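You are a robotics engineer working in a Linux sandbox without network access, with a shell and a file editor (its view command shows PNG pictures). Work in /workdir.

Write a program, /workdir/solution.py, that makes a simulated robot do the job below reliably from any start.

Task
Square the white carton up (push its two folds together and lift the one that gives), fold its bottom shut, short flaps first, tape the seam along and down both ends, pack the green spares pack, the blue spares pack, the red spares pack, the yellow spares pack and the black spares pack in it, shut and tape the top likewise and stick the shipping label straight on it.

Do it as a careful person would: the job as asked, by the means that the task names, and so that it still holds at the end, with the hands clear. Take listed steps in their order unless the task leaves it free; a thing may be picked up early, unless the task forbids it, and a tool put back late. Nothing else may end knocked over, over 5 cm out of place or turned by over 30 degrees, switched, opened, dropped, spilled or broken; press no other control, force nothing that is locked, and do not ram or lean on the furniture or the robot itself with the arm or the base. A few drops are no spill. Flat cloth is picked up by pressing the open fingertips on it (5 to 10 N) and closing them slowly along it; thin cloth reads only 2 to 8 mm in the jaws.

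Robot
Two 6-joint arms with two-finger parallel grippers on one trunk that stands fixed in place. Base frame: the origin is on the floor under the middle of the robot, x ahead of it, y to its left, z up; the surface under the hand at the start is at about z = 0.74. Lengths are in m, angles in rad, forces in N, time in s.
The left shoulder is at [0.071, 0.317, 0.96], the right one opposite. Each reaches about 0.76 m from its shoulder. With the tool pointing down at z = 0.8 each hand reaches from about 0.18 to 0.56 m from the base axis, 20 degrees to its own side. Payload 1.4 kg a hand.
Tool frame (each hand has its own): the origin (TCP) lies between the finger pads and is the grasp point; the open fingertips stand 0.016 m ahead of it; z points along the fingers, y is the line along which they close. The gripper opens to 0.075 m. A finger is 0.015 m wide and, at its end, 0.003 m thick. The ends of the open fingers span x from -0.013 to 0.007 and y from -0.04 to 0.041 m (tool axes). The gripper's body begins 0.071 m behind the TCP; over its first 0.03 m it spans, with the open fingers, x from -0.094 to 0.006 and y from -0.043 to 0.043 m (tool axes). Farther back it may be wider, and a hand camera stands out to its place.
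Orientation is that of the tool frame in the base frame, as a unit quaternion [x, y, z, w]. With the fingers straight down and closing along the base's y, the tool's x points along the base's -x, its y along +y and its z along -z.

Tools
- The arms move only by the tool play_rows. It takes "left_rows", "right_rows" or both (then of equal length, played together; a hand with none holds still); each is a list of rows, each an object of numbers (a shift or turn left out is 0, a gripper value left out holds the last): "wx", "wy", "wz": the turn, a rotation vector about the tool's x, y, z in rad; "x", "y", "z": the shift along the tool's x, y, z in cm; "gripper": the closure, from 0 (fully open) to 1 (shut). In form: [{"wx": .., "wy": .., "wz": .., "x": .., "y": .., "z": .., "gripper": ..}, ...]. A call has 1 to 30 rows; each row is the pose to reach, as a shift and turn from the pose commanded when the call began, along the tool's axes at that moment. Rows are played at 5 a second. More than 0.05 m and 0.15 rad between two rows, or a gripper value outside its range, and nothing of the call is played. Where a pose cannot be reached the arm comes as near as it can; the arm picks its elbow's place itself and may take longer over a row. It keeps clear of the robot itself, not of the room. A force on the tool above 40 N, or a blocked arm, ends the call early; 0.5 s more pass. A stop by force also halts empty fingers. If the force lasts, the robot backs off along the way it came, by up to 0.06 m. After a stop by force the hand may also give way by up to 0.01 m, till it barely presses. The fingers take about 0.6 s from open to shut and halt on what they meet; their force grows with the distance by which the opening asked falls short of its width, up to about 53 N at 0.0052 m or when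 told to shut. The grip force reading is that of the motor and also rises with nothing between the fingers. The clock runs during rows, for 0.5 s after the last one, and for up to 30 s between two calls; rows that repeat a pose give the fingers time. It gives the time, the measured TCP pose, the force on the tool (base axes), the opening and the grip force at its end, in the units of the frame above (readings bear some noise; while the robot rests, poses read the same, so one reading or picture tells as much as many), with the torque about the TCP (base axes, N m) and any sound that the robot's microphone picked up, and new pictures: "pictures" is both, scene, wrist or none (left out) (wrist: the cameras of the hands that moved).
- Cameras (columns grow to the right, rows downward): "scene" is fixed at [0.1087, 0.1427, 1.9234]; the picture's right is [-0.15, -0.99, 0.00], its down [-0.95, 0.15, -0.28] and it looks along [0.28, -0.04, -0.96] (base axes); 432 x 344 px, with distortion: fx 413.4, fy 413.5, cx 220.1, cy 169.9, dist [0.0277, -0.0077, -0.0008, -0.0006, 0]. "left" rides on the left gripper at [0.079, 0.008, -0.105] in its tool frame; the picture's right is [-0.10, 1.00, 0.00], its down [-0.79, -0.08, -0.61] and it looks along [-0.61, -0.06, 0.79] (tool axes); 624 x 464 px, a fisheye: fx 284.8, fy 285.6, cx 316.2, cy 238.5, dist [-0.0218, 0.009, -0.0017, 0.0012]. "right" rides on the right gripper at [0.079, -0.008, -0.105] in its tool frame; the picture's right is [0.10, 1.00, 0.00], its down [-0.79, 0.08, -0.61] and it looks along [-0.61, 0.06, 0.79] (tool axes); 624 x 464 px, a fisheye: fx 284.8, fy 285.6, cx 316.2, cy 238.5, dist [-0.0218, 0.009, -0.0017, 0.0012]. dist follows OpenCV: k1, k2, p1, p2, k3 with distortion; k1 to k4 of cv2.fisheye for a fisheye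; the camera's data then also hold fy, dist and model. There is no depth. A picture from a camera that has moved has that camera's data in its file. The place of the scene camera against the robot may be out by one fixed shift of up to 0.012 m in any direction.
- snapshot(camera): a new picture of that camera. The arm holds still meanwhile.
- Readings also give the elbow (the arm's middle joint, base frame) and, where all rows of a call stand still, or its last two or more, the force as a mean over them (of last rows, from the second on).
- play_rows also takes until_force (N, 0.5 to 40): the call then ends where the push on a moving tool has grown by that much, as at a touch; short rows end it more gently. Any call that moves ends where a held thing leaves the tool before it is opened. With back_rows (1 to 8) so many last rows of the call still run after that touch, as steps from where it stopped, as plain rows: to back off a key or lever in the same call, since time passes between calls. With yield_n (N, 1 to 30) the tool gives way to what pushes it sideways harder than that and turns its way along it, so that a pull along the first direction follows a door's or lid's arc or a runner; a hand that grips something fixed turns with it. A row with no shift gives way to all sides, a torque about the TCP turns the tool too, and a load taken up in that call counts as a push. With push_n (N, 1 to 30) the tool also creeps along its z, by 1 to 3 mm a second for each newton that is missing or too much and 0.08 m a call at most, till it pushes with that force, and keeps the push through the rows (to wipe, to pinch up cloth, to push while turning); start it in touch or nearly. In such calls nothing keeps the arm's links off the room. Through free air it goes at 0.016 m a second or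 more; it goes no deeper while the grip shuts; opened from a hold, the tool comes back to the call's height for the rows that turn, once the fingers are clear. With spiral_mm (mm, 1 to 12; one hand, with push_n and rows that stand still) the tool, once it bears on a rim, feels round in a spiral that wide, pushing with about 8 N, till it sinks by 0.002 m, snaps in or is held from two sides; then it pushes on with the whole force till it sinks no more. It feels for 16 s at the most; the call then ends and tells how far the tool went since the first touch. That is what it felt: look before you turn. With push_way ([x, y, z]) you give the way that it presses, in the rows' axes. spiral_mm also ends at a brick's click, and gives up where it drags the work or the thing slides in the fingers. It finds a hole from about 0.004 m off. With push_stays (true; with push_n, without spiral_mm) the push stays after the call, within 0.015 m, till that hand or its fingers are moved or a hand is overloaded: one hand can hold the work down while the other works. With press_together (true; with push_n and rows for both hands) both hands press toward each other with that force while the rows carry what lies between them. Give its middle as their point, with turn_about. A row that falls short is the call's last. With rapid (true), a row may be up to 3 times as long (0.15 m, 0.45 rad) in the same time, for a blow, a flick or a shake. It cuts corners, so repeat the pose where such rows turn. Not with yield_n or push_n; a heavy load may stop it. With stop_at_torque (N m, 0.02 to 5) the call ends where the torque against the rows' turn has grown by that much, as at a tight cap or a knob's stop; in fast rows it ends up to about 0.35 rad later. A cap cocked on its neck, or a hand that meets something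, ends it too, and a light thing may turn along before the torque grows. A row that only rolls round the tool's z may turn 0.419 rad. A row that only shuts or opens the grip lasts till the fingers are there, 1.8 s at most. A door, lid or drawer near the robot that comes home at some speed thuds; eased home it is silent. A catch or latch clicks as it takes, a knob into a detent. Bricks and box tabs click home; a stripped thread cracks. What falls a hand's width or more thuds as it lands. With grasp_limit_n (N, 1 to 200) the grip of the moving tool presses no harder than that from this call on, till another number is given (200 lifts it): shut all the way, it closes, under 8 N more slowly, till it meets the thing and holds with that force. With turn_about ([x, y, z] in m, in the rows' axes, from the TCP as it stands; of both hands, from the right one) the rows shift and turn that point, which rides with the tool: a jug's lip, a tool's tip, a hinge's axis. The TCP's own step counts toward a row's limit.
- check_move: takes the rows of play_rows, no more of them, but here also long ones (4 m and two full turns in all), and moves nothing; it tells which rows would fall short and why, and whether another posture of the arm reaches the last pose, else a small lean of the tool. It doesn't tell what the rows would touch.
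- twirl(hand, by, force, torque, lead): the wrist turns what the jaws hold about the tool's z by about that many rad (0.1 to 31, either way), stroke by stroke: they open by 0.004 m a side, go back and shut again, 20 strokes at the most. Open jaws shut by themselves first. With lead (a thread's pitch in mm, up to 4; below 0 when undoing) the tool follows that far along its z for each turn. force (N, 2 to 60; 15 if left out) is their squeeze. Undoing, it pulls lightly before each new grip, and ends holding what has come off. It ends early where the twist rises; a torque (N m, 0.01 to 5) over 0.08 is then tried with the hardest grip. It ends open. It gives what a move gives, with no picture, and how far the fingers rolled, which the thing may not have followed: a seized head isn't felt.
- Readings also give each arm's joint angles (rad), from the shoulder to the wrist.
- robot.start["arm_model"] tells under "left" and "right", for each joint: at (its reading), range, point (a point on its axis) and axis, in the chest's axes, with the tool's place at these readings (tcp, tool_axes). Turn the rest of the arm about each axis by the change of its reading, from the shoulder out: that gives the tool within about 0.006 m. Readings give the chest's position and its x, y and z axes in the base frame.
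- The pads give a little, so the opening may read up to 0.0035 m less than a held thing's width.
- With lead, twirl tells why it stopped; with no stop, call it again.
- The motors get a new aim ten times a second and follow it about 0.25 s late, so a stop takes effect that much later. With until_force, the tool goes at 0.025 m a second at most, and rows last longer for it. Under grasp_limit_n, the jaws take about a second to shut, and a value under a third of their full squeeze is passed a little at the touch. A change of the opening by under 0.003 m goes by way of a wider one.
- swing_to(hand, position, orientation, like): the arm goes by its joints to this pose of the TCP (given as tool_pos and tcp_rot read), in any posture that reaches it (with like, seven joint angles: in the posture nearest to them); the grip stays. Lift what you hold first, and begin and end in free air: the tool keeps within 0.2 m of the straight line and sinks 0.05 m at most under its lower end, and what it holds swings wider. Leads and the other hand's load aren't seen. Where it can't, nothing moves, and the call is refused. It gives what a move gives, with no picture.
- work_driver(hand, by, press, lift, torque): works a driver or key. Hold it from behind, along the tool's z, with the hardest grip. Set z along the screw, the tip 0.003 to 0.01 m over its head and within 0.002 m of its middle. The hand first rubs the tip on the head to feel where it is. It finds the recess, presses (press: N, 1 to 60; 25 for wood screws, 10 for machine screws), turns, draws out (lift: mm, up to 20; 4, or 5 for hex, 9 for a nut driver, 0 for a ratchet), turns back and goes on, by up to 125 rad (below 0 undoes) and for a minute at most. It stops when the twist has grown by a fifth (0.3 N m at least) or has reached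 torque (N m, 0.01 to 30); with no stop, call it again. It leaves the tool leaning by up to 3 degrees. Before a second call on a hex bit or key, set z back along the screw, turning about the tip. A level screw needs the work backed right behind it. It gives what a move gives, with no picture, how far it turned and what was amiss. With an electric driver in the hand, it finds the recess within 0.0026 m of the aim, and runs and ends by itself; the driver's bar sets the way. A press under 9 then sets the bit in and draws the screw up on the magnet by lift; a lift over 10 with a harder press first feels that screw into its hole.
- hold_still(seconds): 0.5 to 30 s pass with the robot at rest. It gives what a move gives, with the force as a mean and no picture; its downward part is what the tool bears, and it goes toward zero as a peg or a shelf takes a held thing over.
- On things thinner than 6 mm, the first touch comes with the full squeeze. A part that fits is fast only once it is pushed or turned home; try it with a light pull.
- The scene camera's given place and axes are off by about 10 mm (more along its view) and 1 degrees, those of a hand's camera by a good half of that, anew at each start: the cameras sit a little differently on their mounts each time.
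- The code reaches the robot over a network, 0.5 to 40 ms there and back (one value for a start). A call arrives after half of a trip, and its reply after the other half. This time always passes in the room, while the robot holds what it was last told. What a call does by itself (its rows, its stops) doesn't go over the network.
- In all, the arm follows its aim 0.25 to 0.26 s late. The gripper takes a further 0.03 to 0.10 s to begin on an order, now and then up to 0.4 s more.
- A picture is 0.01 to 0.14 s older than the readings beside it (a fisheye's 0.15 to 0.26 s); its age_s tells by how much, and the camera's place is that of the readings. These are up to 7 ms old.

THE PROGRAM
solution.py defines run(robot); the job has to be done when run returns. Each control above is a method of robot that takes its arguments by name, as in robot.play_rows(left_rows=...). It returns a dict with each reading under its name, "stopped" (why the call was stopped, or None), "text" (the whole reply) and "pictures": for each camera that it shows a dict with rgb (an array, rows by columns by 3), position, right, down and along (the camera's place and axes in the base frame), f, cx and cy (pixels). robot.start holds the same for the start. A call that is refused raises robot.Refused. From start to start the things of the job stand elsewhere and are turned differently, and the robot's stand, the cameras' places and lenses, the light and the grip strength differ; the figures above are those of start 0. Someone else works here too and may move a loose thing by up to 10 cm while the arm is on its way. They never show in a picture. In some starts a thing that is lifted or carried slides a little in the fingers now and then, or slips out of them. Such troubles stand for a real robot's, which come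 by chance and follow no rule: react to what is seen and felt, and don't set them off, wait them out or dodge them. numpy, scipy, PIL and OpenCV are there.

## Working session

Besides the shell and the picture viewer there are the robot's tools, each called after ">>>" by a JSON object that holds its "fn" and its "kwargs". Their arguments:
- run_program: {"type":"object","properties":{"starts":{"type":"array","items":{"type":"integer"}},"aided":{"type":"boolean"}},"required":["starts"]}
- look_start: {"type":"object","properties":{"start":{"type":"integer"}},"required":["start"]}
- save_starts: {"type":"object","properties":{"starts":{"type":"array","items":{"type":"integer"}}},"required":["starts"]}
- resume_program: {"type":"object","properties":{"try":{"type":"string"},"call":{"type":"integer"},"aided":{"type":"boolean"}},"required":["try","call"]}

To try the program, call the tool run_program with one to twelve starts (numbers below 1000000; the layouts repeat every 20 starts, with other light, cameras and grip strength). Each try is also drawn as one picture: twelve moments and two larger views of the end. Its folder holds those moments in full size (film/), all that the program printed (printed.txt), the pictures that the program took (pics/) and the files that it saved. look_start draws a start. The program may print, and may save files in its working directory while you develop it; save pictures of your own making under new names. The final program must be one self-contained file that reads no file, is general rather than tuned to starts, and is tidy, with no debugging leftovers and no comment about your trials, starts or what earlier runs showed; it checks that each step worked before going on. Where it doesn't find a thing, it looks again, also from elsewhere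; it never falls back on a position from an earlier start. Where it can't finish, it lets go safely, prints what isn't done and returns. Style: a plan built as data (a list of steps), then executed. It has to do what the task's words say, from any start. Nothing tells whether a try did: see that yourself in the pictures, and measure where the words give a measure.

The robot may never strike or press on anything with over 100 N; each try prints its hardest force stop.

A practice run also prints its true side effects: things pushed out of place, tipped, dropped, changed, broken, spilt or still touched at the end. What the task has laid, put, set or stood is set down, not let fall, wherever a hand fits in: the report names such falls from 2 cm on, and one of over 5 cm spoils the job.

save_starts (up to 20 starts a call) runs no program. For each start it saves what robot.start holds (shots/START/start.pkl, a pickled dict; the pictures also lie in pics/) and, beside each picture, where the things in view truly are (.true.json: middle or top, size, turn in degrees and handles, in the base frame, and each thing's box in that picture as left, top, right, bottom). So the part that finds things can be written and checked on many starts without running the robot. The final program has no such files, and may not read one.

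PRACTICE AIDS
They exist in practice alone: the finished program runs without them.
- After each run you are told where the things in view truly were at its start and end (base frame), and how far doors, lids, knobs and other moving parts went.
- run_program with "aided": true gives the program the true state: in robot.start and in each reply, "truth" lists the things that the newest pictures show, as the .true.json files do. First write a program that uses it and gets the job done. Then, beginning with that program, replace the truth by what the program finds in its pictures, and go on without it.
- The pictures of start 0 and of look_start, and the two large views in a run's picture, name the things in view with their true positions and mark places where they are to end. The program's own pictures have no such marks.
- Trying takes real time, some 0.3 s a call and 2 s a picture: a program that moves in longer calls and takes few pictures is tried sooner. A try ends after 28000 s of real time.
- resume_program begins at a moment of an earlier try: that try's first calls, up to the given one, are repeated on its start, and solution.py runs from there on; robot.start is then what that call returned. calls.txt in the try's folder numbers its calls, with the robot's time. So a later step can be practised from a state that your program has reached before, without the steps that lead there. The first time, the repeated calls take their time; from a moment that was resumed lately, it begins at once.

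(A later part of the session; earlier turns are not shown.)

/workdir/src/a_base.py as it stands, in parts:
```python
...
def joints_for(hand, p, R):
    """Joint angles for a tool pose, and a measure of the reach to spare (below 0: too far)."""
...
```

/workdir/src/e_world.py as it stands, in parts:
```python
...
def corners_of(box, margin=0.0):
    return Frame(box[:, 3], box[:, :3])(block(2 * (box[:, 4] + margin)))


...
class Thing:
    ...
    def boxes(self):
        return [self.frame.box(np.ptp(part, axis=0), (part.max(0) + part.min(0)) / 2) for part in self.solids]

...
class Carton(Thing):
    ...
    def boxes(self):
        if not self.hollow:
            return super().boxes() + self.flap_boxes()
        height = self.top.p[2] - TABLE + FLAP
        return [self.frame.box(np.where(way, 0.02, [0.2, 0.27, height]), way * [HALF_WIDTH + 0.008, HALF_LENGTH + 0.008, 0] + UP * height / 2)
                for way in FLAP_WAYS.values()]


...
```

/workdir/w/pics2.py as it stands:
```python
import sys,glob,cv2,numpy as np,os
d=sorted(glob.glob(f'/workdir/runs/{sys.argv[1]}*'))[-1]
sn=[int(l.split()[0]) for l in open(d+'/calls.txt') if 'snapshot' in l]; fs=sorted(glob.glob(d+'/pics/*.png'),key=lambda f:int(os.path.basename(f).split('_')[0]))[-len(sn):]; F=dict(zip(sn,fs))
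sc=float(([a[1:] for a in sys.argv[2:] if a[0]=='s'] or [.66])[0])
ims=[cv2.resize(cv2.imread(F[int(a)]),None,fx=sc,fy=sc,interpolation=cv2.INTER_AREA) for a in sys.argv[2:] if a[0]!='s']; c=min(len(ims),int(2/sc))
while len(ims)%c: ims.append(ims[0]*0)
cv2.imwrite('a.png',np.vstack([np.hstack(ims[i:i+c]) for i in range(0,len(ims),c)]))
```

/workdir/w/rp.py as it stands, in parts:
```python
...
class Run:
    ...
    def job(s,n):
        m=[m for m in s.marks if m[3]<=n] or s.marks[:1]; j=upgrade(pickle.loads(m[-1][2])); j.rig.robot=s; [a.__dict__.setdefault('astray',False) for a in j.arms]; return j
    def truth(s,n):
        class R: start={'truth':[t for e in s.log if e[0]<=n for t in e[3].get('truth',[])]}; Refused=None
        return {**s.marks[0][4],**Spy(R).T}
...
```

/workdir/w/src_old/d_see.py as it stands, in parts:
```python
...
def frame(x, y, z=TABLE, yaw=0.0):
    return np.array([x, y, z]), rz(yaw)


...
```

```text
truly, at the end (base frame, m): white carton middle [0.512, 0.043, 0.792], turned -92.0 degrees; shipping label middle [0.38, 0.049, 0.845], turned -2.0 degrees; white carton left wall middle [0.428, 0.164, 0.792], turned to 88.2 degrees (shut 90.0, open 0.0); white carton left top flap middle [0.428, 0.121, 0.839], turned to 89.9 degrees (shut 90.0, open 0.0); red tape gun middle [0.414, -0.206, 0.769], turned 2.0 degrees; white carton back top flap middle [0.381, 0.041, 0.843], turned to 90.2 degrees (shut 90.0, open 0.0); white carton right wall middle [0.422, -0.079, 0.792], turned to 88.2 degrees (shut 90.0, open 0.0); white carton back wall middle [0.338, 0.042, 0.792], turned to 91.8 degrees (shut 90.0, open 0.0); white carton right top flap middle [0.422, -0.036, 0.839], turned to 89.9 degrees (shut 90.0, open 0.0); label feeder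 middle [0.555, -0.383, 0.777], turned -121.0 degrees; white carton front top flap middle [0.469, 0.044, 0.843], turned to 90.1 degrees (shut 90.0, open 0.0)
truly, parts that move: white carton back bottom flap turns from 90 (shut) to 0 (open) degrees: 0 at the start, 0 to 90.3 on the way, 90 at the end; white carton back wall turns from 90 (shut) to 0 (open) degrees: 178 at the start, 46.7 to 178 on the way, 91.8 at the end; white carton front bottom flap turns from 90 (shut) to 0 (open) degrees: 0 at the start, 0 to 90.3 on the way, 90 at the end; white carton left bottom flap turns from 90 (shut) to 0 (open) degrees: 0 at the start, -0.3 to 136.4 on the way, 89.7 at the end; white carton left wall turns from 90 (shut) to 0 (open) degrees: 2 at the start, 2 to 104 on the way, 88.2 at the end; white carton left top flap turns from 90 (shut) to 0 (open) degrees: 0 at the start, -0.2 to 126.2 on the way, 89.9 at the end; white carton back top flap turns from 90 (shut) to 0 (open) degrees: 0 at the start, 0 to 90.3 on the way, 90.2 at the end; white carton front top flap turns from 90 (shut) to 0 (open) degrees: 0 at the start, -4.1 to 90.3 on the way, 90.1 at the end
56 75 86 128 175 186 199 213 241 283 294 305 324 341 369 386 414 428 441 469 509 520 530 548 557 571 572 t 1178.6 real 1171

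start 107: the program ran to its end; ended at 1200 s after 594 calls; force stops 0; side effects: none; picture: runs/105_start107/film.png
truly, at the start (base frame, m): spares pack middle [0.524, 0.335, 0.76], turned -82.0 degrees; white carton inside top [0.404, 0.14, 0.828], turned -88.0 degrees; spares pack middle [0.687, 0.169, 0.756], turned -109.0 degrees; spares pack middle [0.721, 0.378, 0.753], turned -85.0 degrees; spares pack middle [0.418, 0.417, 0.755], turned 96.0 degrees; spares pack middle [0.531, 0.447, 0.752], turned -174.0 degrees; shipping label middle [0.538, -0.437, 0.815], turned -89.0 degrees; white carton back bottom flap middle [0.36, -0.031, 0.752], turned to 0.0 degrees (shut 90.0, open 0.0); white carton back wall middle [0.454, -0.028, 0.752], turned to 178.0 degrees (shut 90.0, open 0.0); white carton front bottom flap middle [0.355, 0.139, 0.742], turned to 0.0 degrees (shut 90.0, open 0.0); white carton left bottom flap middle [0.358, 0.174, 0.749], turned to 0.0 degrees (shut 90.0, open 0.0); white carton left wall middle [0.448, 0.177, 0.749], turned to 2.0 degrees (shut 90.0, open 0.0); white carton back top flap middle [0.548, -0.025, 0.752], turned to 0.0 degrees (shut 90.0, open 0.0); white carton front top flap middle [0.543, 0.145, 0.742], turned to 0.0 degrees (shut 90.0, open 0.0); red tape gun middle [0.514, -0.256, 0.769], turned 2.0 degrees; white carton left top flap middle [0.538, 0.18, 0.749], turned to 0.0 degrees (shut 90.0, open 0.0)
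truly, at the end (base frame, m): white carton middle [0.546, 0.045, 0.792], turned -91.0 degrees; shipping label middle [0.42, 0.049, 0.845], turned -2.0 degrees; white carton left top flap middle [0.462, 0.123, 0.839], turned to 89.9 degrees (shut 90.0, open 0.0); white carton left wall middle [0.462, 0.166, 0.792], turned to 87.8 degrees (shut 90.0, open 0.0); white carton back top flap middle [0.415, 0.042, 0.843], turned to 90.1 degrees (shut 90.0, open 0.0); white carton back wall middle [0.372, 0.043, 0.792], turned to 92.2 degrees (shut 90.0, open 0.0); red tape gun middle [0.519, -0.256, 0.769], turned 1.0 degrees; white carton right wall middle [0.456, -0.078, 0.792], turned to 87.8 degrees (shut 90.0, open 0.0); white carton right top flap middle [0.455, -0.034, 0.839], turned to 89.9 degrees (shut 90.0, open 0.0); label feeder middle [0.564, -0.437, 0.777], turned -89.0 degrees; white carton front top flap middle [0.503, 0.046, 0.843], turned to 90.1 degrees (shut 90.0, open 0.0)
truly, parts that move: white carton back bottom flap turns from 90 (shut) to 0 (open) degrees: 0 at the start, 0 to 90.3 on the way, 90 at the end; white carton back wall turns from 90 (shut) to 0 (open) degrees: 178 at the start, 45.5 to 178 on the way, 92.2 at the end; white carton front bottom flap turns from 90 (shut) to 0 (open) degrees: 0 at the start, 0 to 90.3 on the way, 90 at the end; white carton left bottom flap turns from 90 (shut) to 0 (open) degrees: 0 at the start, -0.7 to 129.3 on the way, 89.7 at the end; white carton left wall turns from 90 (shut) to 0 (open) degrees: 2 at the start, 2 to 104.3 on the way, 87.8 at the end; white carton back top flap turns from 90 (shut) to 0 (open) degrees: 0 at the start, -0.8 to 90.3 on the way, 90.1 at the end; white carton front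 top flap turns from 90 (shut) to 0 (open) degrees: 0 at the start, 0 to 90.3 on the way, 90.1 at the end; white carton left top flap turns from 90 (shut) to 0 (open) degrees: 0 at the start, 0 to 121.9 on the way, 89.9 at the end
55 74 85 TROUBLE 100 3 the left hand has not got down round the green
TROUBLE 110 3 the green was not where it had been
145 191 202 216 229 257 298 309 320 351 369 403 419 435 448 461 489 530 541 552 570 579 593 594 t 1199.6 real 1194
```

```bash
cd /workdir/w; awk '/^#39[89]/,/^== 16/' ../runs/105_start103/trace.txt | cut -c1-170; python - <<'E'
from rp import *
R=Run('105_start103')
for n in (400,402,405,420): print(n,R.truth(n)['black'],R.truth(n)['inside'])
print([k for k in R.file if 400<k<421])
E
```

```text
400 {'name': 'spares pack', 'centre': [0.554, 0.325, 0.788], 'size': [0.06, 0.036, 0.024], 'yaw': -92.0, 'tilt': 0, 'foot_top_z': [0.775, 0.8], 'n': 0} {'name': 'white carton inside', 'top': [0.443, 0.081, 0.748], 'size': [0.228, 0.158], 'yaw': -91.0, 'n': 0}
402 {'name': 'spares pack', 'centre': [0.592, 0.318, 0.752], 'size': [0.06, 0.036, 0.024], 'yaw': -86.0, 'tilt': 0, 'foot_top_z': [0.74, 0.764], 'n': 0} {'name': 'white carton inside', 'top': [0.443, 0.081, 0.748], 'size': [0.228, 0.158], 'yaw': -91.0, 'n': 0}
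405 {'name': 'spares pack', 'centre': [0.592, 0.318, 0.752], 'size': [0.06, 0.036, 0.024], 'yaw': -86.0, 'tilt': 0, 'foot_top_z': [0.74, 0.764], 'n': 0} {'name': 'white carton inside', 'top': [0.443, 0.081, 0.748], 'size': [0.228, 0.158], 'yaw': -91.0, 'n': 0}
420 {'name': 'spares pack', 'centre': [0.592, 0.318, 0.752], 'size': [0.06, 0.036, 0.024], 'yaw': -86.0, 'tilt': 0, 'foot_top_z': [0.74, 0.764], 'n': 0} {'name': 'white carton inside', 'top': [0.443, 0.081, 0.748], 'size': [0.228, 0.158], 'yaw': -91.0, 'n': 0}
[409, 412, 416, 420]
```

```bash
cd /workdir/w; awk '/^== 15/,/^== 16/' ../runs/105_start103/trace.txt | cut -c1-170;  python pics2.py 105_start103 409 412 416 420 s.8
```

```text
== 15 pack the yellow spares pack  box(+4 +2 +0.4) lab(-0 +0 +0.2)bla(+1 -1 +1.0) gun(+0 +2 +0.7) bbf=90 btf=1 bw=91 fbf=90 ftf=-0 lbf=90 ltf=0 lw=89 rtf=-0 rw=89
#390 t=750 take:68 L e[3 1 4] F[-7  0 -1] w59.8 m0.25  
   search 0.81 black
   fit [23.] 1
#393 t=753 take:70 L e[0 1 1] F[-1  0  1] w59.8 m0.34  
#394 t=754 take:72 L e[1 0 0] F[-1  0  3] w34.3 m0.34  
#395 t=755 take:75 L e[ 0  0 -1] F[ 2  0 -2] w34.3 m0.31  
#397 t=761 stow:213 R e[-3  1 -1] F[0 0 1] w59.8 m0.18  
   fit [72.] 1   #399 misfit 0.000 upright 90 [0.448 0.084] -1.2
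#401 t=768 rest:36 R e[0 0 0] F[-1  0 -2] w59.8 m0.16  
#402 t=770 stow:216 L e[0 0 0] F[0 0 1] w0.0 m0.13  stopped in row 9 (left hand): the held thing left the tool; the commanded pose is now the measured one
TROUBLE the move was stopped: stopped in row 9 (left hand): the held thing left the tool; the commanded pose is now the measured one
#405 t=776 rest:36 L e[-1 -1 -2] F[2 1 1] w0.0 m0.18 R e[0 0 1] F[ 2 -1  1] w59.8 m0.16  
#407 t=782 recover:235 L e[ 0 -1 -2] F[-3 -3  0] w0.0 m0.18  
   search 0.59 black
   fit [10.] 1
   search 0.38 black
   search 0.38 black
#410 t=784 recover:235 L e[ 2  0 -3] F[-4 -4  0] w0.0 m0.22  
   search 0.64 black
   fit [12.] 1
   search 0.50 black
   fit [9.] 1
   search 0.42 black
#414 t=794 recover:235 L e[-1  2 -2] F[1 0 0] w0.0 m0.53  
   search 0.53 black
   fit [15.] 1
   search 0.76 black
   fit [9.] 1
   search 0.69 black
   fit [9.] 1
#418 t=803 is_stowed:192 L e[-1  0 -3] F[3 0 1] w0.0 m0.28  
   search 0.55 black
   search 0.55 black
   search 0.55 black
   search 0.55 black
   search 0.55 black
   search 0.83 black
   search 0.84 black
   search 0.83 black
   search 0.84 black
   search 0.83 black
   search 0.77 black
   search 0.75 black
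   search 0.75 black
   search 0.75 black
   search 0.74 black
== 16 pack the black spares pack  box(+5 +3 -0.2) lab(-0 +0 +0.2) gun(+0 +2 +0.7) btf=1 bw=91 ftf=-0 lbf=90 ltf=0 lw=89 rtf=-0
```

View /workdir/w/a.png

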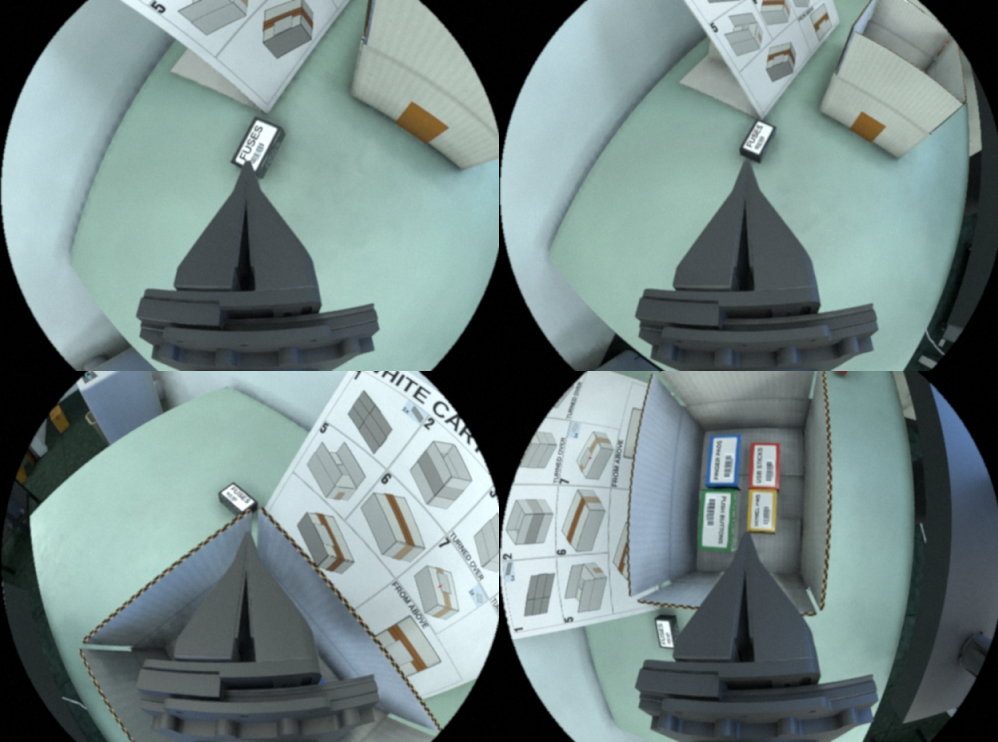

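```bash
cd /workdir/w; awk '/^== 21/,/feeder is not/' ../runs/105_start105/trace.txt | cut -c1-170; python - <<'E'
from rp import *
R=Run('105_start105')
for e in R.log:
    if 489<e[0]<505 and 'right_tool_pos' in e[3]:
        t=R.truth(e[0])['shipping label']; print(e[0],e[1],e[3]['right_tool_pos'],e[3]['right_gripper_width'],t['centre'],t['yaw'],t.get('tilt'),e[3].get('heard'))
print([k for k in R.file if 489<k<521])
E
```

```text
== 21 move the carton to where it is labelled  box(-88 +100 +0.7) lab(+2 -0 +0.7) gun(+3 +0 -0.2) btf=90 bw=91 ftf=90 lbf=90 ltf=90 lw=89 rtf=90 rw=89
#491 t=979 rest:36 L e[ 0 -2  1] F[2 1 0] w60.5 m0.19  
#493 t=987 take_label:14 R e[-1  0 -1] F[ 0  0 -1] w59.8 m0.39  
   search 0.90 pale
   fit [45.] 1
#497 t=997 take_label:18 R e[-2  3 -1] F[0 0 2] w70.7 m0.41  
#498 t=1003 take_label:21 R e[4 2 3] F[2 0 2] w0.0 m0.46  
#500 t=1010 take_label:22 R e[1 0 0] F[ 0  0 -4] w0.0 m0.71  
TROUBLE the label is not in the right hand
#501 t=1014 rest:36 R e[ 1  2 -2] F[-2  0 -3] w0.0 m0.18  
#502 t=1017 take_label:14 R e[-1 -2 -3] F[0 1 2] w0.0 m0.39  
   search 0.48 pale
   fit [2.] 1
#507 t=1029 take_label:14 R e[ 1  3 -1] F[ 0 -2  1] w0.3 m0.28  
   search 0.41 pale
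#512 t=1040 take_label:14 R e[-1 -2 -2] F[ 0 -1  0] w0.3 m0.34  
   search 0.45 pale
TROUBLE the feeder is not to be seen
490 play_rows [0.3427, -0.2451, 0.963] 0.0598 [0.392, -0.433, 0.815] -80.0 0 None
491 play_rows [0.3427, -0.2451, 0.9631] 0.0598 [0.392, -0.433, 0.815] -80.0 0 None
492 play_rows [0.2689, -0.3142, 0.8385] 0.0598 [0.392, -0.433, 0.815] -80.0 0 None
493 play_rows [0.355, -0.3471, 0.9216] 0.0598 [0.392, -0.433, 0.815] -80.0 0 None
494 hold_still [0.3556, -0.3472, 0.9227] 0.0598 [0.392, -0.433, 0.815] -80.0 0 None
496 play_rows [0.3035, -0.418, 0.8616] 0.0598 [0.392, -0.433, 0.815] -80.0 0 None
497 play_rows [0.3325, -0.4485, 0.8239] 0.0707 [0.392, -0.433, 0.815] -80.0 0 None
498 play_rows [0.3483, -0.4458, 0.8512] 0.0 [0.399, -0.432, 0.83] -80.0 0 None
499 play_rows [0.2977, -0.4554, 0.9607] 0.0 [0.326, -0.448, 0.905] -80.0 62 None
500 play_rows [0.2989, -0.4547, 0.9666] 0.0 [0.328, -0.448, 0.91] -80.0 61 None
501 play_rows [0.265, -0.3283, 0.9914] 0.0 [0.259, -0.334, 0.934] 44.0 90 None
502 play_rows [0.3531, -0.3495, 0.9194] 0.0 [0.377, -0.393, 0.888] 107.0 94 None
503 hold_still [0.356, -0.3493, 0.922] 0.0 [0.381, -0.393, 0.891] 107.0 94 None
[495, 504, 509, 514, 518]
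```

```bash
cd /workdir/w; awk '/^== 1 /,/^#99/' ../runs/105_start102/trace.txt | cut -c1-170|head -30; python - <<'E'
from rp import *
R=Run('105_start102')
for e in R.log:
    if 76<e[0]<92 and 'right_tool_pos' in e[3]:
        T=R.truth(e[0]); t=T['red tape gun']; print(e[0],e[1],e[3]['right_tool_pos'],e[3]['right_joint angles'],t['centre'],t['yaw'],t.get('tilt'),T.get('label feeder',{}).get('centre'))
E
```

```text
== 1 find the other things  lab(+0 -1 -0.1) gun(+1 +1 +0.7)gre(+1 +1 +0.8)blu(+1 +6 -3.2)red(-1 +1 -0.6)yel(+0 +4 +0.2)bla(-2 -1 +1.6) bbf=0 bw=178 fbf=0 ftf=0 lbf=0 ltf=
#77 t=144 rest:36 L e[-1 -1  0] F[-1  0  1] w74.9 m0.16  
#78 t=148 take:68 R e[ 1 -2  0] F[-3 -2  0] w47.0 m0.73  
   search 0.60 red
   fit [15.] 1
#81 t=151 take:70 R e[-3 -1  0] F[0 0 2] w47.0 m0.86  
#82 t=152 take:72 R e[-2  0 -1] F[-2 -2  3] w21.8 m0.86  
#83 t=153 take:75 R e[ 1  1 -1] F[ 1  0 -7] w21.8 m0.89  
#84 t=159 put:91 R e[0 0 0] F[-2  2  9] w21.8 m0.31  stopped in row 15 (right hand): the force on the tool passed its limit at 51 N (the readings are from after the stop)
TROUBLE the move was stopped: stopped in row 15 (right hand): the force on the tool passed its limit at 51 N (the readings are from after the stop); the commanded pose is
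#86 t=160 rest:36 L e[0 0 0] F[0 0 0] w74.9 m0.16  
#88 t=164 put:91 R e[1 1 1] F[-2  0 -2] w21.8 m0.89  
#89 t=166 put:93 R e[-1 -1  0] F[-1  0 -2] w21.8 m0.86  
#90 t=168 put:96 R e[ 0  0 -1] F[0 0 0] w46.8 m0.86  
#91 t=169 put:97 R e[ 2  1 -1] F[ 0  0 -2] w46.8 m0.74  
#92 t=170 rest:36 R e[ 2  3 -1] F[ 0  0 -3] w46.8 m0.16  
#93 t=202 take:68 R e[-4 -2  1] F[ 0 -2  0] w46.8 m0.74  
   search 0.56 red
   fit [19.] 1
#96 t=205 take:70 R e[-3  0  0] F[0 0 4] w46.8 m0.94  
#97 t=206 take:72 R e[-3  1 -1] F[-4 -1  2] w21.8 m0.94  
#98 t=208 take:75 R e[1 2 0] F[ 0  0 -6] w21.8 m0.87  
#99 t=214 put:91 R e[0 0 0] F[-3  1  8] w21.8 m0.19  stopped in row 19 (right hand): the force on the tool passed its limit at 48 N (the readings are from after the stop)
77 play_rows [0.2852, -0.2948, 0.9182] [0.675, -0.606, 0.0, 2.815, 0.51, 2.231, -1.667] [0.364, -0.156, 0.769] 2.0 0 [0.379, -0.316, 0.777]
78 play_rows [0.3011, -0.177, 0.8444] [0.401, 0.29, 0.0, 2.056, 0.801, 1.552, 0.368] [0.364, -0.156, 0.769] 2.0 0 [0.379, -0.316, 0.777]
79 hold_still [0.3003, -0.1755, 0.8445] [0.401, 0.291, 0.0, 2.056, 0.805, 1.545, 0.387] [0.364, -0.156, 0.769] 2.0 0 [0.379, -0.316, 0.777]
81 play_rows [0.2897, -0.1769, 0.7695] [0.408, 0.456, 0.0, 2.201, 0.499, 1.541, 0.393] [0.364, -0.156, 0.769] 2.0 0 [0.379, -0.316, 0.777]
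82 play_rows [0.2908, -0.176, 0.7682] [0.408, 0.461, 0.0, 2.197, 0.494, 1.541, 0.396] [0.363, -0.156, 0.769] 3.0 0 [0.379, -0.316, 0.777]
83 play_rows [0.2926, -0.1758, 0.8037] [0.408, 0.361, 0.0, 2.157, 0.63, 1.541, 0.394] [0.364, -0.156, 0.803] 3.0 0 [0.379, -0.316, 0.777]
84 play_rows [0.2709, -0.201, 0.8279] [0.25, -0.124, 0.0, 2.611, 0.499, 1.567, 1.742] [0.294, -0.267, 0.843] -84.0 13 [0.379, -0.316, 0.777]
85 swing_to [0.2695, -0.2007, 0.8286] [0.251, -0.127, 0.0, 2.611, 0.506, 1.567, 1.742] [0.293, -0.268, 0.843] -84.0 13 [0.379, -0.316, 0.777]
86 play_rows [0.2694, -0.2007, 0.8286] [0.251, -0.127, 0.0, 2.611, 0.506, 1.567, 1.742] [0.293, -0.268, 0.843] -84.0 13 [0.379, -0.316, 0.777]
87 swing_to [0.2675, -0.2003, 0.8291] [0.253, -0.131, 0.0, 2.609, 0.517, 1.562, 1.742] [0.29, -0.267, 0.842] -84.0 12 [0.379, -0.316, 0.777]
88 play_rows [0.2924, -0.1754, 0.8057] [0.408, 0.356, 0.0, 2.155, 0.639, 1.545, 0.417] [0.362, -0.156, 0.816] 2.0 9 [0.379, -0.316, 0.777]
89 play_rows [0.291, -0.1772, 0.7697] [0.407, 0.459, 0.0, 2.192, 0.508, 1.543, 0.391] [0.361, -0.155, 0.78] 4.0 8 [0.379, -0.316, 0.777]
90 play_rows [0.2919, -0.1767, 0.7681] [0.408, 0.461, 0.0, 2.197, 0.49, 1.545, 0.391] [0.368, -0.16, 0.769] 4.0 0 [0.379, -0.316, 0.777]
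91 play_rows [0.2929, -0.1761, 0.8434] [0.408, 0.258, 0.0, 2.101, 0.777, 1.543, 0.389] [0.368, -0.16, 0.769] 4.0 0 [0.379, -0.316, 0.777]
```

```bash
cd /workdir/w; cat > rows.py <<'E'
from rp import *
R=Run(sys.argv[1]); n=int(sys.argv[2]); h=sys.argv[3]
prev=[e for e in R.log if e[0]<n and 'right_tool_pos' in e[3]][-1][3]; e=[e for e in R.log if e[0]==n][0]
P,Q=np.array(prev[h+'_tool_pos']),Rot.from_quat(prev[h+'_tcp_rot']).as_matrix()
for i,r in enumerate(e[2][h+'_rows']):
    p=P+Q@np.array([r['x'],r['y'],r['z']])/100; M=Q@Rot.from_rotvec([r['wx'],r['wy'],r['wz']]).as_matrix()
    if int(sys.argv[4])<=i+1<=int(sys.argv[5]): print(i+1,p.round(3),'z',M[:,2].round(2),'x',M[:,0].round(2),joints_for(h,p,M)[0].round(2))
E
python rows.py 105_start102 84 right 6 24; python pics2.py 105_start105 495 504 509 514 s.66; ls ../runs/105_start102/film
```

```text
6 [ 0.289 -0.204  0.867] z [ 0.28 -0.05 -0.96] x [-0.75  0.61 -0.25] [ 0.34 -0.13  2.4   0.62  0.14  0.99]
7 [ 0.281 -0.204  0.857] z [ 0.23 -0.05 -0.97] x [-0.68  0.71 -0.2 ] [ 0.33 -0.12  2.44  0.61  0.12  1.11]
8 [ 0.273 -0.205  0.848] z [ 0.19 -0.04 -0.98] x [-0.58  0.8  -0.15] [ 0.31 -0.11  2.47  0.61  0.1   1.23]
9 [ 0.266 -0.206  0.839] z [ 0.15 -0.03 -0.99] x [-0.48  0.87 -0.1 ] [ 0.29 -0.1   2.51  0.6   0.07  1.36]
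10 [ 0.258 -0.207  0.83 ] z [ 0.1  -0.03 -0.99] x [-0.36  0.93 -0.06] [ 0.28 -0.09  2.55  0.6   0.05  1.48]
11 [ 0.25  -0.209  0.822] z [ 0.06 -0.02 -1.  ] x [-0.23  0.97 -0.03] [ 0.26 -0.09  2.58  0.59  0.03  1.6 ]
12 [ 0.242 -0.211  0.815] z [ 0.02 -0.   -1.  ] x [-0.09  1.   -0.01] [ 0.25 -0.08  2.62  0.59  0.01  1.72]
13 [ 0.233 -0.214  0.807] z [-0.03  0.01 -1.  ] x [0.05 1.   0.01] [ 0.23 -0.07  2.65  0.58 -0.01  1.84]
14 [ 0.234 -0.214  0.804] z [-0.03  0.01 -1.  ] x [0.05 1.   0.01] [ 0.23 -0.06  2.66  0.56 -0.01  1.84]
15 [ 0.234 -0.214  0.801] z [-0.03  0.01 -1.  ] x [0.05 1.   0.01] [ 0.23 -0.04  2.67  0.54 -0.01  1.84]
16 [ 0.233 -0.214  0.799] z [-0.03  0.01 -1.  ] x [0.05 1.   0.01] [ 0.23 -0.04  2.67  0.53 -0.01  1.84]
00_0s.png
01_21s.png
02_35s.png
03_53s.png
04_75s.png
05_89s.png
06_144s.png
07_160s.png
08_214s.png
09_312s.png
10_368s.png
11_433s.png
```

View /workdir/w/a.png

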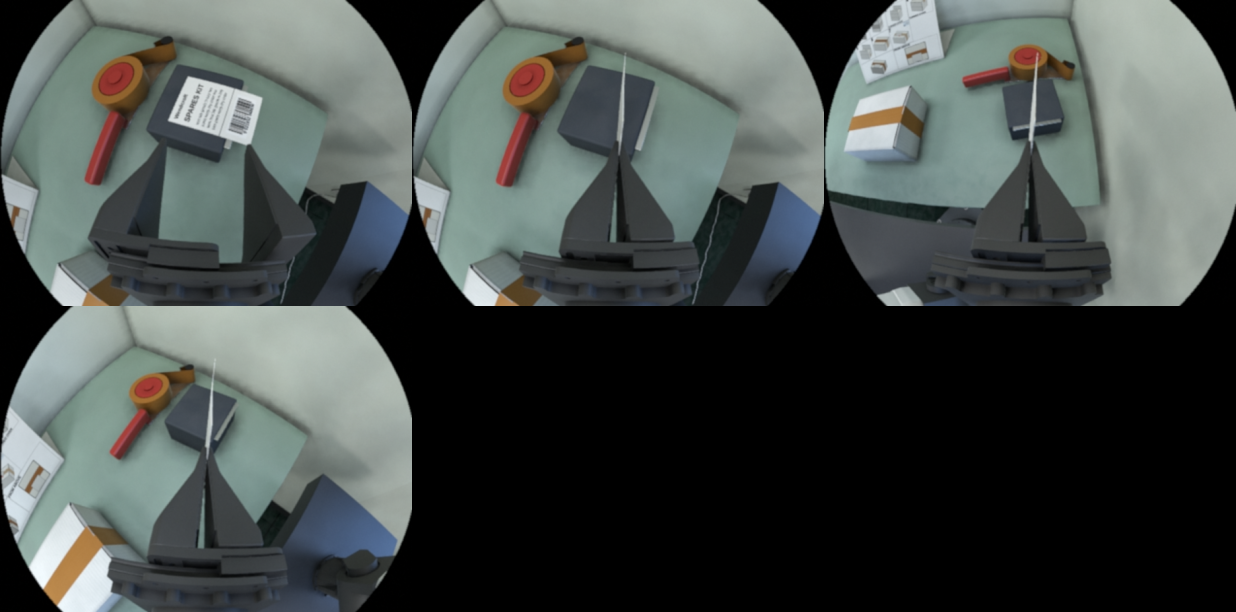

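```bash
cd /workdir/w; python - <<'E'
import cv2,numpy as np
ims=[cv2.imread(f'../runs/105_start102/film/{f}.png') for f in ('06_144s','07_160s','11_433s')]; print(ims[0].shape)
cv2.imwrite('a.png',np.hstack([cv2.resize(i,None,fx=420/i.shape[1],fy=420/i.shape[1]) for i in ims]))
E
python - <<'E'
from rp import *
R=Run('105_start102'); j=R.job(77)
print({k:(t.frame.p.round(3),round(np.degrees(t.frame.yaw))) for k,t in j.things.items() if k in('feeder','table','gun')}); print([corners_of(b).min(0).round(3).tolist()+corners_of(b).max(0).round(3).tolist() for b in j.things['feeder'].boxes()])
for e in R.log:
    if 'right_tool_pos' in e[3] and e[3]['stopped']:
        T=R.truth(e[0]); t=T['red tape gun']; print(e[0],e[3]['right_tool_pos'],e[3]['right_joint angles'],t['centre'],t['yaw'],t.get('tilt'),t.get('foot_top_z'),t.get('handles'),T.get('label feeder',{}).get('centre'))
E
```

```text
(400, 640, 3)
{'feeder': (array([ 0.353, -0.317,  0.74 ]), 1), 'gun': (array([ 0.272, -0.176,  0.74 ]), 3), 'table': (array([0.5  , 0.147, 0.74 ]), 1)}
[[0.32, -0.378, 0.74, 0.44, -0.256, 0.815], [0.296, -0.356, 0.815, 0.411, -0.278, 0.815]]
84 [0.2709, -0.201, 0.8279] [0.25, -0.124, 0.0, 2.611, 0.499, 1.567, 1.742] [0.294, -0.267, 0.843] -84.0 13 [0.783, 0.903] [[0.268, -0.177, 0.827]] [0.379, -0.316, 0.777]
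99 [0.2524, -0.2009, 0.8358] [0.272, -0.086, 0.0, 2.52, 0.719, 1.562, 1.862] [0.27, -0.259, 0.839] -89.0 2 [0.804, 0.873] [[0.25, -0.166, 0.836]] [0.379, -0.316, 0.777]
114 [0.258, -0.2201, 0.8295] [0.232, -0.089, 0.0, 2.541, 0.693, 1.628, 1.874] [0.272, -0.277, 0.835] -92.0 5 [0.791, 0.879] [[0.258, -0.183, 0.827]] [0.381, -0.314, 0.777]
129 [0.2882, -0.2156, 0.8323] [0.215, -0.119, 0.0, 2.581, 0.518, 1.621, 1.869] [0.302, -0.274, 0.84] -93.0 12 [0.793, 0.887] [[0.29, -0.18, 0.833]] [0.381, -0.314, 0.777]
144 [0.25, -0.2118, 0.8286] [0.239, -0.148, 0.0, 2.609, 0.63, 1.581, 1.833] [0.268, -0.269, 0.832] -89.0 6 [0.793, 0.871] [[0.249, -0.176, 0.828]] [0.382, -0.314, 0.777]
159 [0.2784, -0.1996, 0.8304] [0.244, -0.12, 0.0, 2.604, 0.482, 1.562, 1.768] [0.3, -0.257, 0.839] -85.0 13 [0.793, 0.886] [[0.275, -0.166, 0.833]] [0.382, -0.314, 0.777]
```

View /workdir/w/a.png

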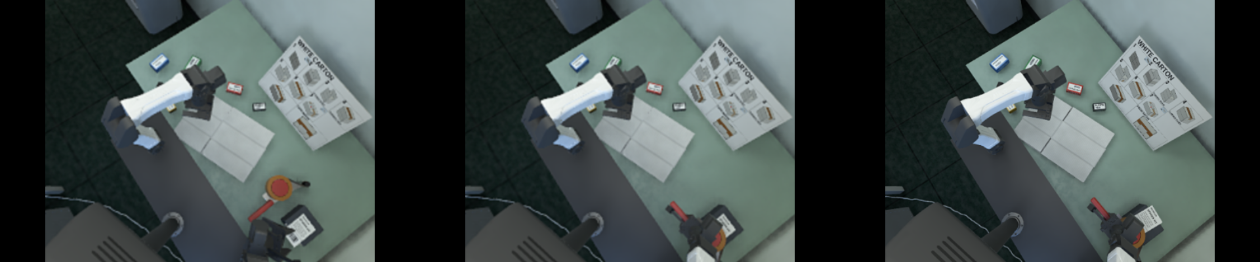

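```bash
cd /workdir/w; sed -n '/^STATIONS/,$p' ../src/i_layout.py; grep -n "^HALF_TABLE\|HALF_TABLE =" ../src/*.py; grep "G(" dry2.out | cut -c1-190; cat dry2.py
```

```text
STATIONS = {
    "square": ("tube", SQUARE + clamp_knacks(TURN_FROM), ((0.42, 0.4, 0.44, 0.38), (0.04, 0, 0.08), (0,))),
    "turn": ("on flaps", clamp_knacks(TURN_TO) + HOIST, ((0.42, 0.4, 0.44), (0, 0.04), (0,))),
    "bottom": ("on flaps", [TAPE["on flaps"]] + SEAL + clamp_knacks(TURN_FROM) + HOIST, ((0.45, 0.43, 0.47, 0.41), (-0.06, -0.08, -0.04, -0.1, -0.02), (4, 0, 10))),
    "pack": ("upright", clamp_knacks(TURN_TO) + HOIST + STOW, ((0.42, 0.4, 0.44), (0.04, 0, 0.08), (0,))),
    "top": ("upright", [TAPE["upright"]] + SEAL + clamp_knacks(SLIDING) + HOIST, ((0.47, 0.45, 0.49, 0.43), (-0.08, -0.06, -0.1, -0.04, -0.01), (4, 0, 10, -6))),
    "label": ("upright", clamp_knacks(SLIDING) + [PRESS], ((0.42, 0.39, 0.45, 0.36, 0.48), (0, 0.04, 0.08, 0.12, 0.16), (0,))),
}


def prying_place(flat):
    """The flat carton where it is opened: as it lies, or farther out if its flaps would rise against the robot's trunk."""
    nearest = flat.frame(flat.solids[0])[:, 0].min()
    return Carton(Frame(flat.frame.p + X * (0 if nearest > 0.172 else 0.22 - nearest), flat.frame.R))


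class Layout:
    """Chooses where and in what style the work is done, and keeps the room for it free."""

    def __init__(self, planner):
        self.planner, self.rig, self.things = planner, planner.rig, planner.things
        self.stations, self.reserved = {}, NOTHING

    def fixtures(self):
        return {name: self.things[name] for name in ("table", "sheet", "feeder")}

    def try_knack(self, knack, carton, things, beat=-1.0):
        """The room that a knack has at a carton, its best style, and balls that outline the arm at it."""
        arm, shut = getattr(self.rig, knack.hand), Carton(carton.frame, carton.stance, shut=90)
        shut.flaps.update(dict.fromkeys(knack.raised, 0))
        shut.hollow = len(knack.raised) == 4
        partner = np.vstack([NOTHING] + [self.planner.posed(self.rig.right, goal, **TAPE[carton.stance].shape) for goal in knack.beside(carton)])
        keys = lambda *style: knack.keys(arm, carton, *style)
        room, style = self.planner.best(arm, knack.styles, keys, beat, knack.enough, touch=knack.touch, things={**things, "carton": shut},
                                        partner=partner, **knack.shape)
        return room, style, [] if style is None else [self.planner.posed(arm, goal, **knack.shape) for goal in keys(*style)]

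    def style(self, knack, carton=None):
        style = self.try_knack(knack, carton or self.things["carton"], self.things, TIGHT)[1]
        if style is None:
            raise Trouble(f"the {knack.hand} hand has no room to {knack.what}")
        return style

    def choose_station(self, name, gun, more_knacks=()):
        """Choose the place that leaves a station's work the most room; gives balls that outline that work."""
        stance, knacks, choices = STATIONS[name]
        fixed, least, needed = self.fixtures(), 0.1 ** 2, None
        for x, y, yaw in product(*choices):
            carton = Carton(standing(x, y, rad(yaw)), stance)
            balls = [carton.frame.balls(carton.balls())]
            lack = min(box_gaps(balls[0], [box for thing in (*fixed.values(), *gun.values()) for box in thing.boxes()]).min() - ROOMY, 0) ** 2
            for knack in (*knacks, *more_knacks):
                if lack < least:
                    things = fixed if knack in (*TAPE.values(), *more_knacks) else {**fixed, **gun}
                    room, _, outlines = self.try_knack(knack, carton, things, knack.enough - np.sqrt(least - lack) - 0.001)
                    lack, balls = lack + max(knack.enough - room, 0) ** 2, balls + outlines * (knack not in TAPE.values())
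            if lack < least:
                least, self.stations[name], needed = lack - 1e-5, carton, np.vstack(balls)
        if needed is None:
            raise Trouble("the table has no room for the work")
        return needed

    def choose_stations(self, **gun):
        """Choose all stations but the last, clear of the tape gun if that is to stay where it lies."""
        flat = self.stations["pry"] = prying_place(self.things["carton"])
        needed = [balls for knack in (BACK, PRY, LIFT_FOLD) for balls in self.try_knack(knack, flat, self.fixtures())[2]]
        needed.append(flat.frame.balls(flat.balls()))
        before = flat.frame
        for name in list(STATIONS)[:-1]:
            needed.append(self.choose_station(name, gun))
            carton = self.stations[name]
            needed += [before.toward(carton.frame, share).balls(carton.balls()) for share in (0, 0.33, 0.67)]
            before = carton.frame
        needed = np.vstack(needed)
        self.reserved = needed[needed[:, 2] - needed[:, 3] < TABLE + 0.1]

    def spare(self, thing):
        """How far a thing is from the room that the work needs."""
        return box_gaps(self.reserved, thing.boxes()).min()

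    def free_places(self, name, xs, ys, yaws, apart, spare):
        """Places on the table where a thing is clear of the others and of the work, the nearest first."""
        thing, table = self.things[name], self.things["table"].frame
        others, balls = [box for other in self.things if other != name for box in self.things[other].boxes()], thing.balls()
        for x, y, yaw in sorted(product(xs, ys, yaws), key=lambda place: np.hypot(*(thing.frame.p[:2] - place[:2]))):
            frame = standing(x, y, rad(yaw))
            on_table = np.abs(table.local(frame(np.vstack(thing.solids[-3:])))[:, :2]) < HALF_TABLE - 0.02
            if on_table.all() and box_gaps(frame.balls(balls), others).min() > apart and self.spare(thing.moved(frame)) > spare:
                yield frame
../src/e_world.py:12:HALF_TABLE = np.array([0.35, 0.625])
0:p(37,15,17) s(42,0,0) t(42,0,0) b(47,-8,4) p(44,8,0) t(47,-10,0) l(42,0,0) G(52,-36,-130) spare 0.036 DONE sim 900 calls 350 cpu 32
2: [2 16s sim 13]p(39,28,21) s(42,8,0) t(40,4,0) b(47,-4,10) p(44,8,0) t(47,-8,4) l(48,8,0) G(49,-39,60) spare 0.002 DONE sim 903 calls 346 cpu 47
9:p(34,23,-2) s(44,4,0) t(40,0,0) b(43,-6,4) p(44,8,0) t(45,-8,0) l(42,8,0) G(23,-19,-70) spare 0.023 DONE sim 889 calls 340 cpu 48
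15: [2 25s sim 12]p(41,30,-1) s(44,4,0) t(42,0,0) b(47,-4,10) p(44,8,0) t(47,-10,0) l(45,8,0) G(29,-19,-80) spare 0.021 DONE sim 868 calls 327 cpu 55
"""dry run of the whole plan on surveyed layouts: dry2.py [-v] layouts..."""
import sys; sys.path[:0]=['/workdir/src','/workdir/w']
import os; os.environ['OMP_NUM_THREADS']=os.environ['OPENBLAS_NUM_THREADS']='1'
from dev2 import *
class Echo:
    class Refused(Exception): pass
    def __init__(s,start): s.start=start; s.r=dict(start); s.n=0
    def play_rows(s,**kw):
        for h in SIDE:
            for w in kw.get(h+'_rows',[]):
                rows=kw[h+'_rows']
                if 'gripper' in w:
                    t=[f.f_locals['thing'].width for f,_ in traceback.walk_stack(sys._getframe()) if f.f_code.co_name=='take']
                    s.r[h+'_gripper_width']=max(opening(w['gripper']),t[0] if t else .0003 if 'label' in where() else .002)
        s.r['clock']+=len(rows)/5+.5; s.n+=1; return dict(s.r,stopped=None,heard='rip, snap')
    def swing_to(s,**k): return dict(s.r,stopped=None)
    def hold_still(s,seconds): s.r["clock"]+=seconds; return dict(s.r,stopped=None)
def read(a,r):
    if not hasattr(a,'aim'): return read0(a,r)
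    a.q=a.aim; a.width=r[a.hand+'_gripper_width']
read0=Arm.read; Arm.read=read
Eyes.view=lambda e,a:None; Eyes.spot=lambda *a,**k:20; g_eyes.overturned=lambda n:[]; Eyes.misfit=lambda *a:0; Eyes.match_carton=lambda e,v,c,s:(99+(c.slant=={2:2,25:25}.get(e.things['carton'].slant,90)),c)
for n,v in(('taped',1),('label_slant',0),('roller_offset',0)): setattr(Eyes,n,lambda *a,v=v,**k:v)
play0=Rig.play
def play(g,paths,**k):
    P=J.planner
    for a,path in paths.items():
        hard=TRUNK+[b for n,t in J.things.items() if n!='carton' and not(where().split(':')[0] in('take','put','draw_near','take_label','stow') and np.linalg.norm(t.frame.p[:2]-path[-1].p[:2])<.07+.1*('draw' in where() or 'label' in where())) for b in t.boxes()]
        for i,G in list(enumerate(path))[::-2]:
            o=g.other(a); B=P.posed(a,G); C=Carton(J.carton.frame,J.carton.stance,shut=90) if 'carton' in J.things else None
            for kind,v,lim in(('m',a.margin(G),.04),('hit',box_gaps(B[2:],hard).min(),.008),('arms',ball_gaps(B,P.posed(o,paths[o][i] if o in paths else None)).min(),.006),('box',box_gaps(np.delete(B[:PALM_END],FINGERS,0)[2:],J.carton.boxes()).min() if where().split(':')[0] not in('tip_over','squeeze','stow','shift','unclamp','fold_short_flaps') else 1,.004),('table',(np.delete(B[:PALM_END],FINGERS,0)@[0,0,1,-1]).min()-TABLE,.008)):
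                k_=(where(),a.hand[0]*(kind!='arms'),kind)
                if v<low.get(k_,lim): low[k_]=round(float(v),3)
    play0(g,paths,**k)
Rig.play=play
def setup(i):
    global J,low
    L=pickle.load(open('/workdir/w/layouts.pkl','rb'))[i]; E=Echo(pickle.load(open(f'/workdir/shots/{i}/start.pkl','rb'))); J=Job(E); low={}
    for n,p in L.items(): J.things[n]=t=Carton(None) if n=='carton' else make_pack(n) if n in PACKS else globals()['make_'+n](); t.frame=standing(*p)
    J.gun_home=J.things['gun'].frame
    return J,E
def draw(J):
    im=np.full((450,750,3),255,np.uint8); px=lambda p:np.int32(np.c_[(.8-p[:,1])*500,(.95-p[:,0])*500])
    for b,c in zip(J.layout.reserved,px(J.layout.reserved)): cv2.circle(im,c.tolist(),int(b[3]*500),(230,230,230),-1)
    cv2.polylines(im,[cv2.convexHull(px(J.things['table'].frame(block([*2*HALF_TABLE,0]))))],1,(0,150,0))
    col={'green':(0,160,0),'blue':(255,0,0),'red':(0,0,255),'yellow':(0,200,200),'gun':(0,100,255)}
    for n,t in J.things.items():
        for f,w in((t.frame,2),(J.first[n],1)):
            for s in (Carton(None) if n=='carton' and w==1 else t).solids: cv2.polylines(im,[cv2.convexHull(px(f(s)))],1,col.get(n,(0,0,0)),w)
    return im
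def one(i):
    J,E=setup(i); o=f'{i}:'; t0=time.time(); J.first={n:t.frame for n,t in J.things.items()}; what='stations'; im=None
    try:
        J.rest(*J.arms); J.layout.choose_stations(); J.layout.choose_station('label',{'gun':J.things['gun']},[label_knack(J.things['feeder'])])
        for k,(what,action,*args) in list(enumerate(PLAN))[2:]:
            t=time.time(); c=E.r['clock']; action(J,*args)
            if '-v' in sys.argv or time.time()-t>15: o+=f' [{k} {time.time()-t:.0f}s sim {E.r["clock"]-c:.0f}]'
            if action is make_room: im=draw(J); G=J.things['gun']; o+=' '.join(f'{n[0]}({c.frame.p[0]*100:.0f},{c.frame.p[1]*100:.0f},{np.degrees(c.frame.yaw):.0f})' for n,c in [*J.layout.stations.items(),('G',G)])+' spare %.3f'%J.layout.spare(G)
        o+=' DONE'
    except Exception as e: o+=f'\n   FAIL {what}: {e!r} '+str([f'{f.name}:{f.lineno}' for f in traceback.extract_tb(sys.exc_info()[2])][1:5])
    cv2.imwrite(f'/tmp/lay{i:02d}.png',draw(J) if im is None else im)
    return o+f' sim {E.r["clock"]:.0f} calls {E.n} cpu {time.time()-t0:.0f}\n   '+'; '.join(f'{" ".join(k)} {v}' for k,v in low.items() if v<(.02 if k[2]=='m' else .004) and 'fold_long_flap:2' not in k[0]+k[2][:0] or k[2]=='m' and v<.02)
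if __name__=='__main__':
    from multiprocessing import Pool
    ids=[int(a) for a in sys.argv[1:] if a[0]!='-'] or sorted(pickle.load(open('/workdir/w/layouts.pkl','rb')))
    for r in Pool(2).imap(one,ids): print(r,flush=True)
```

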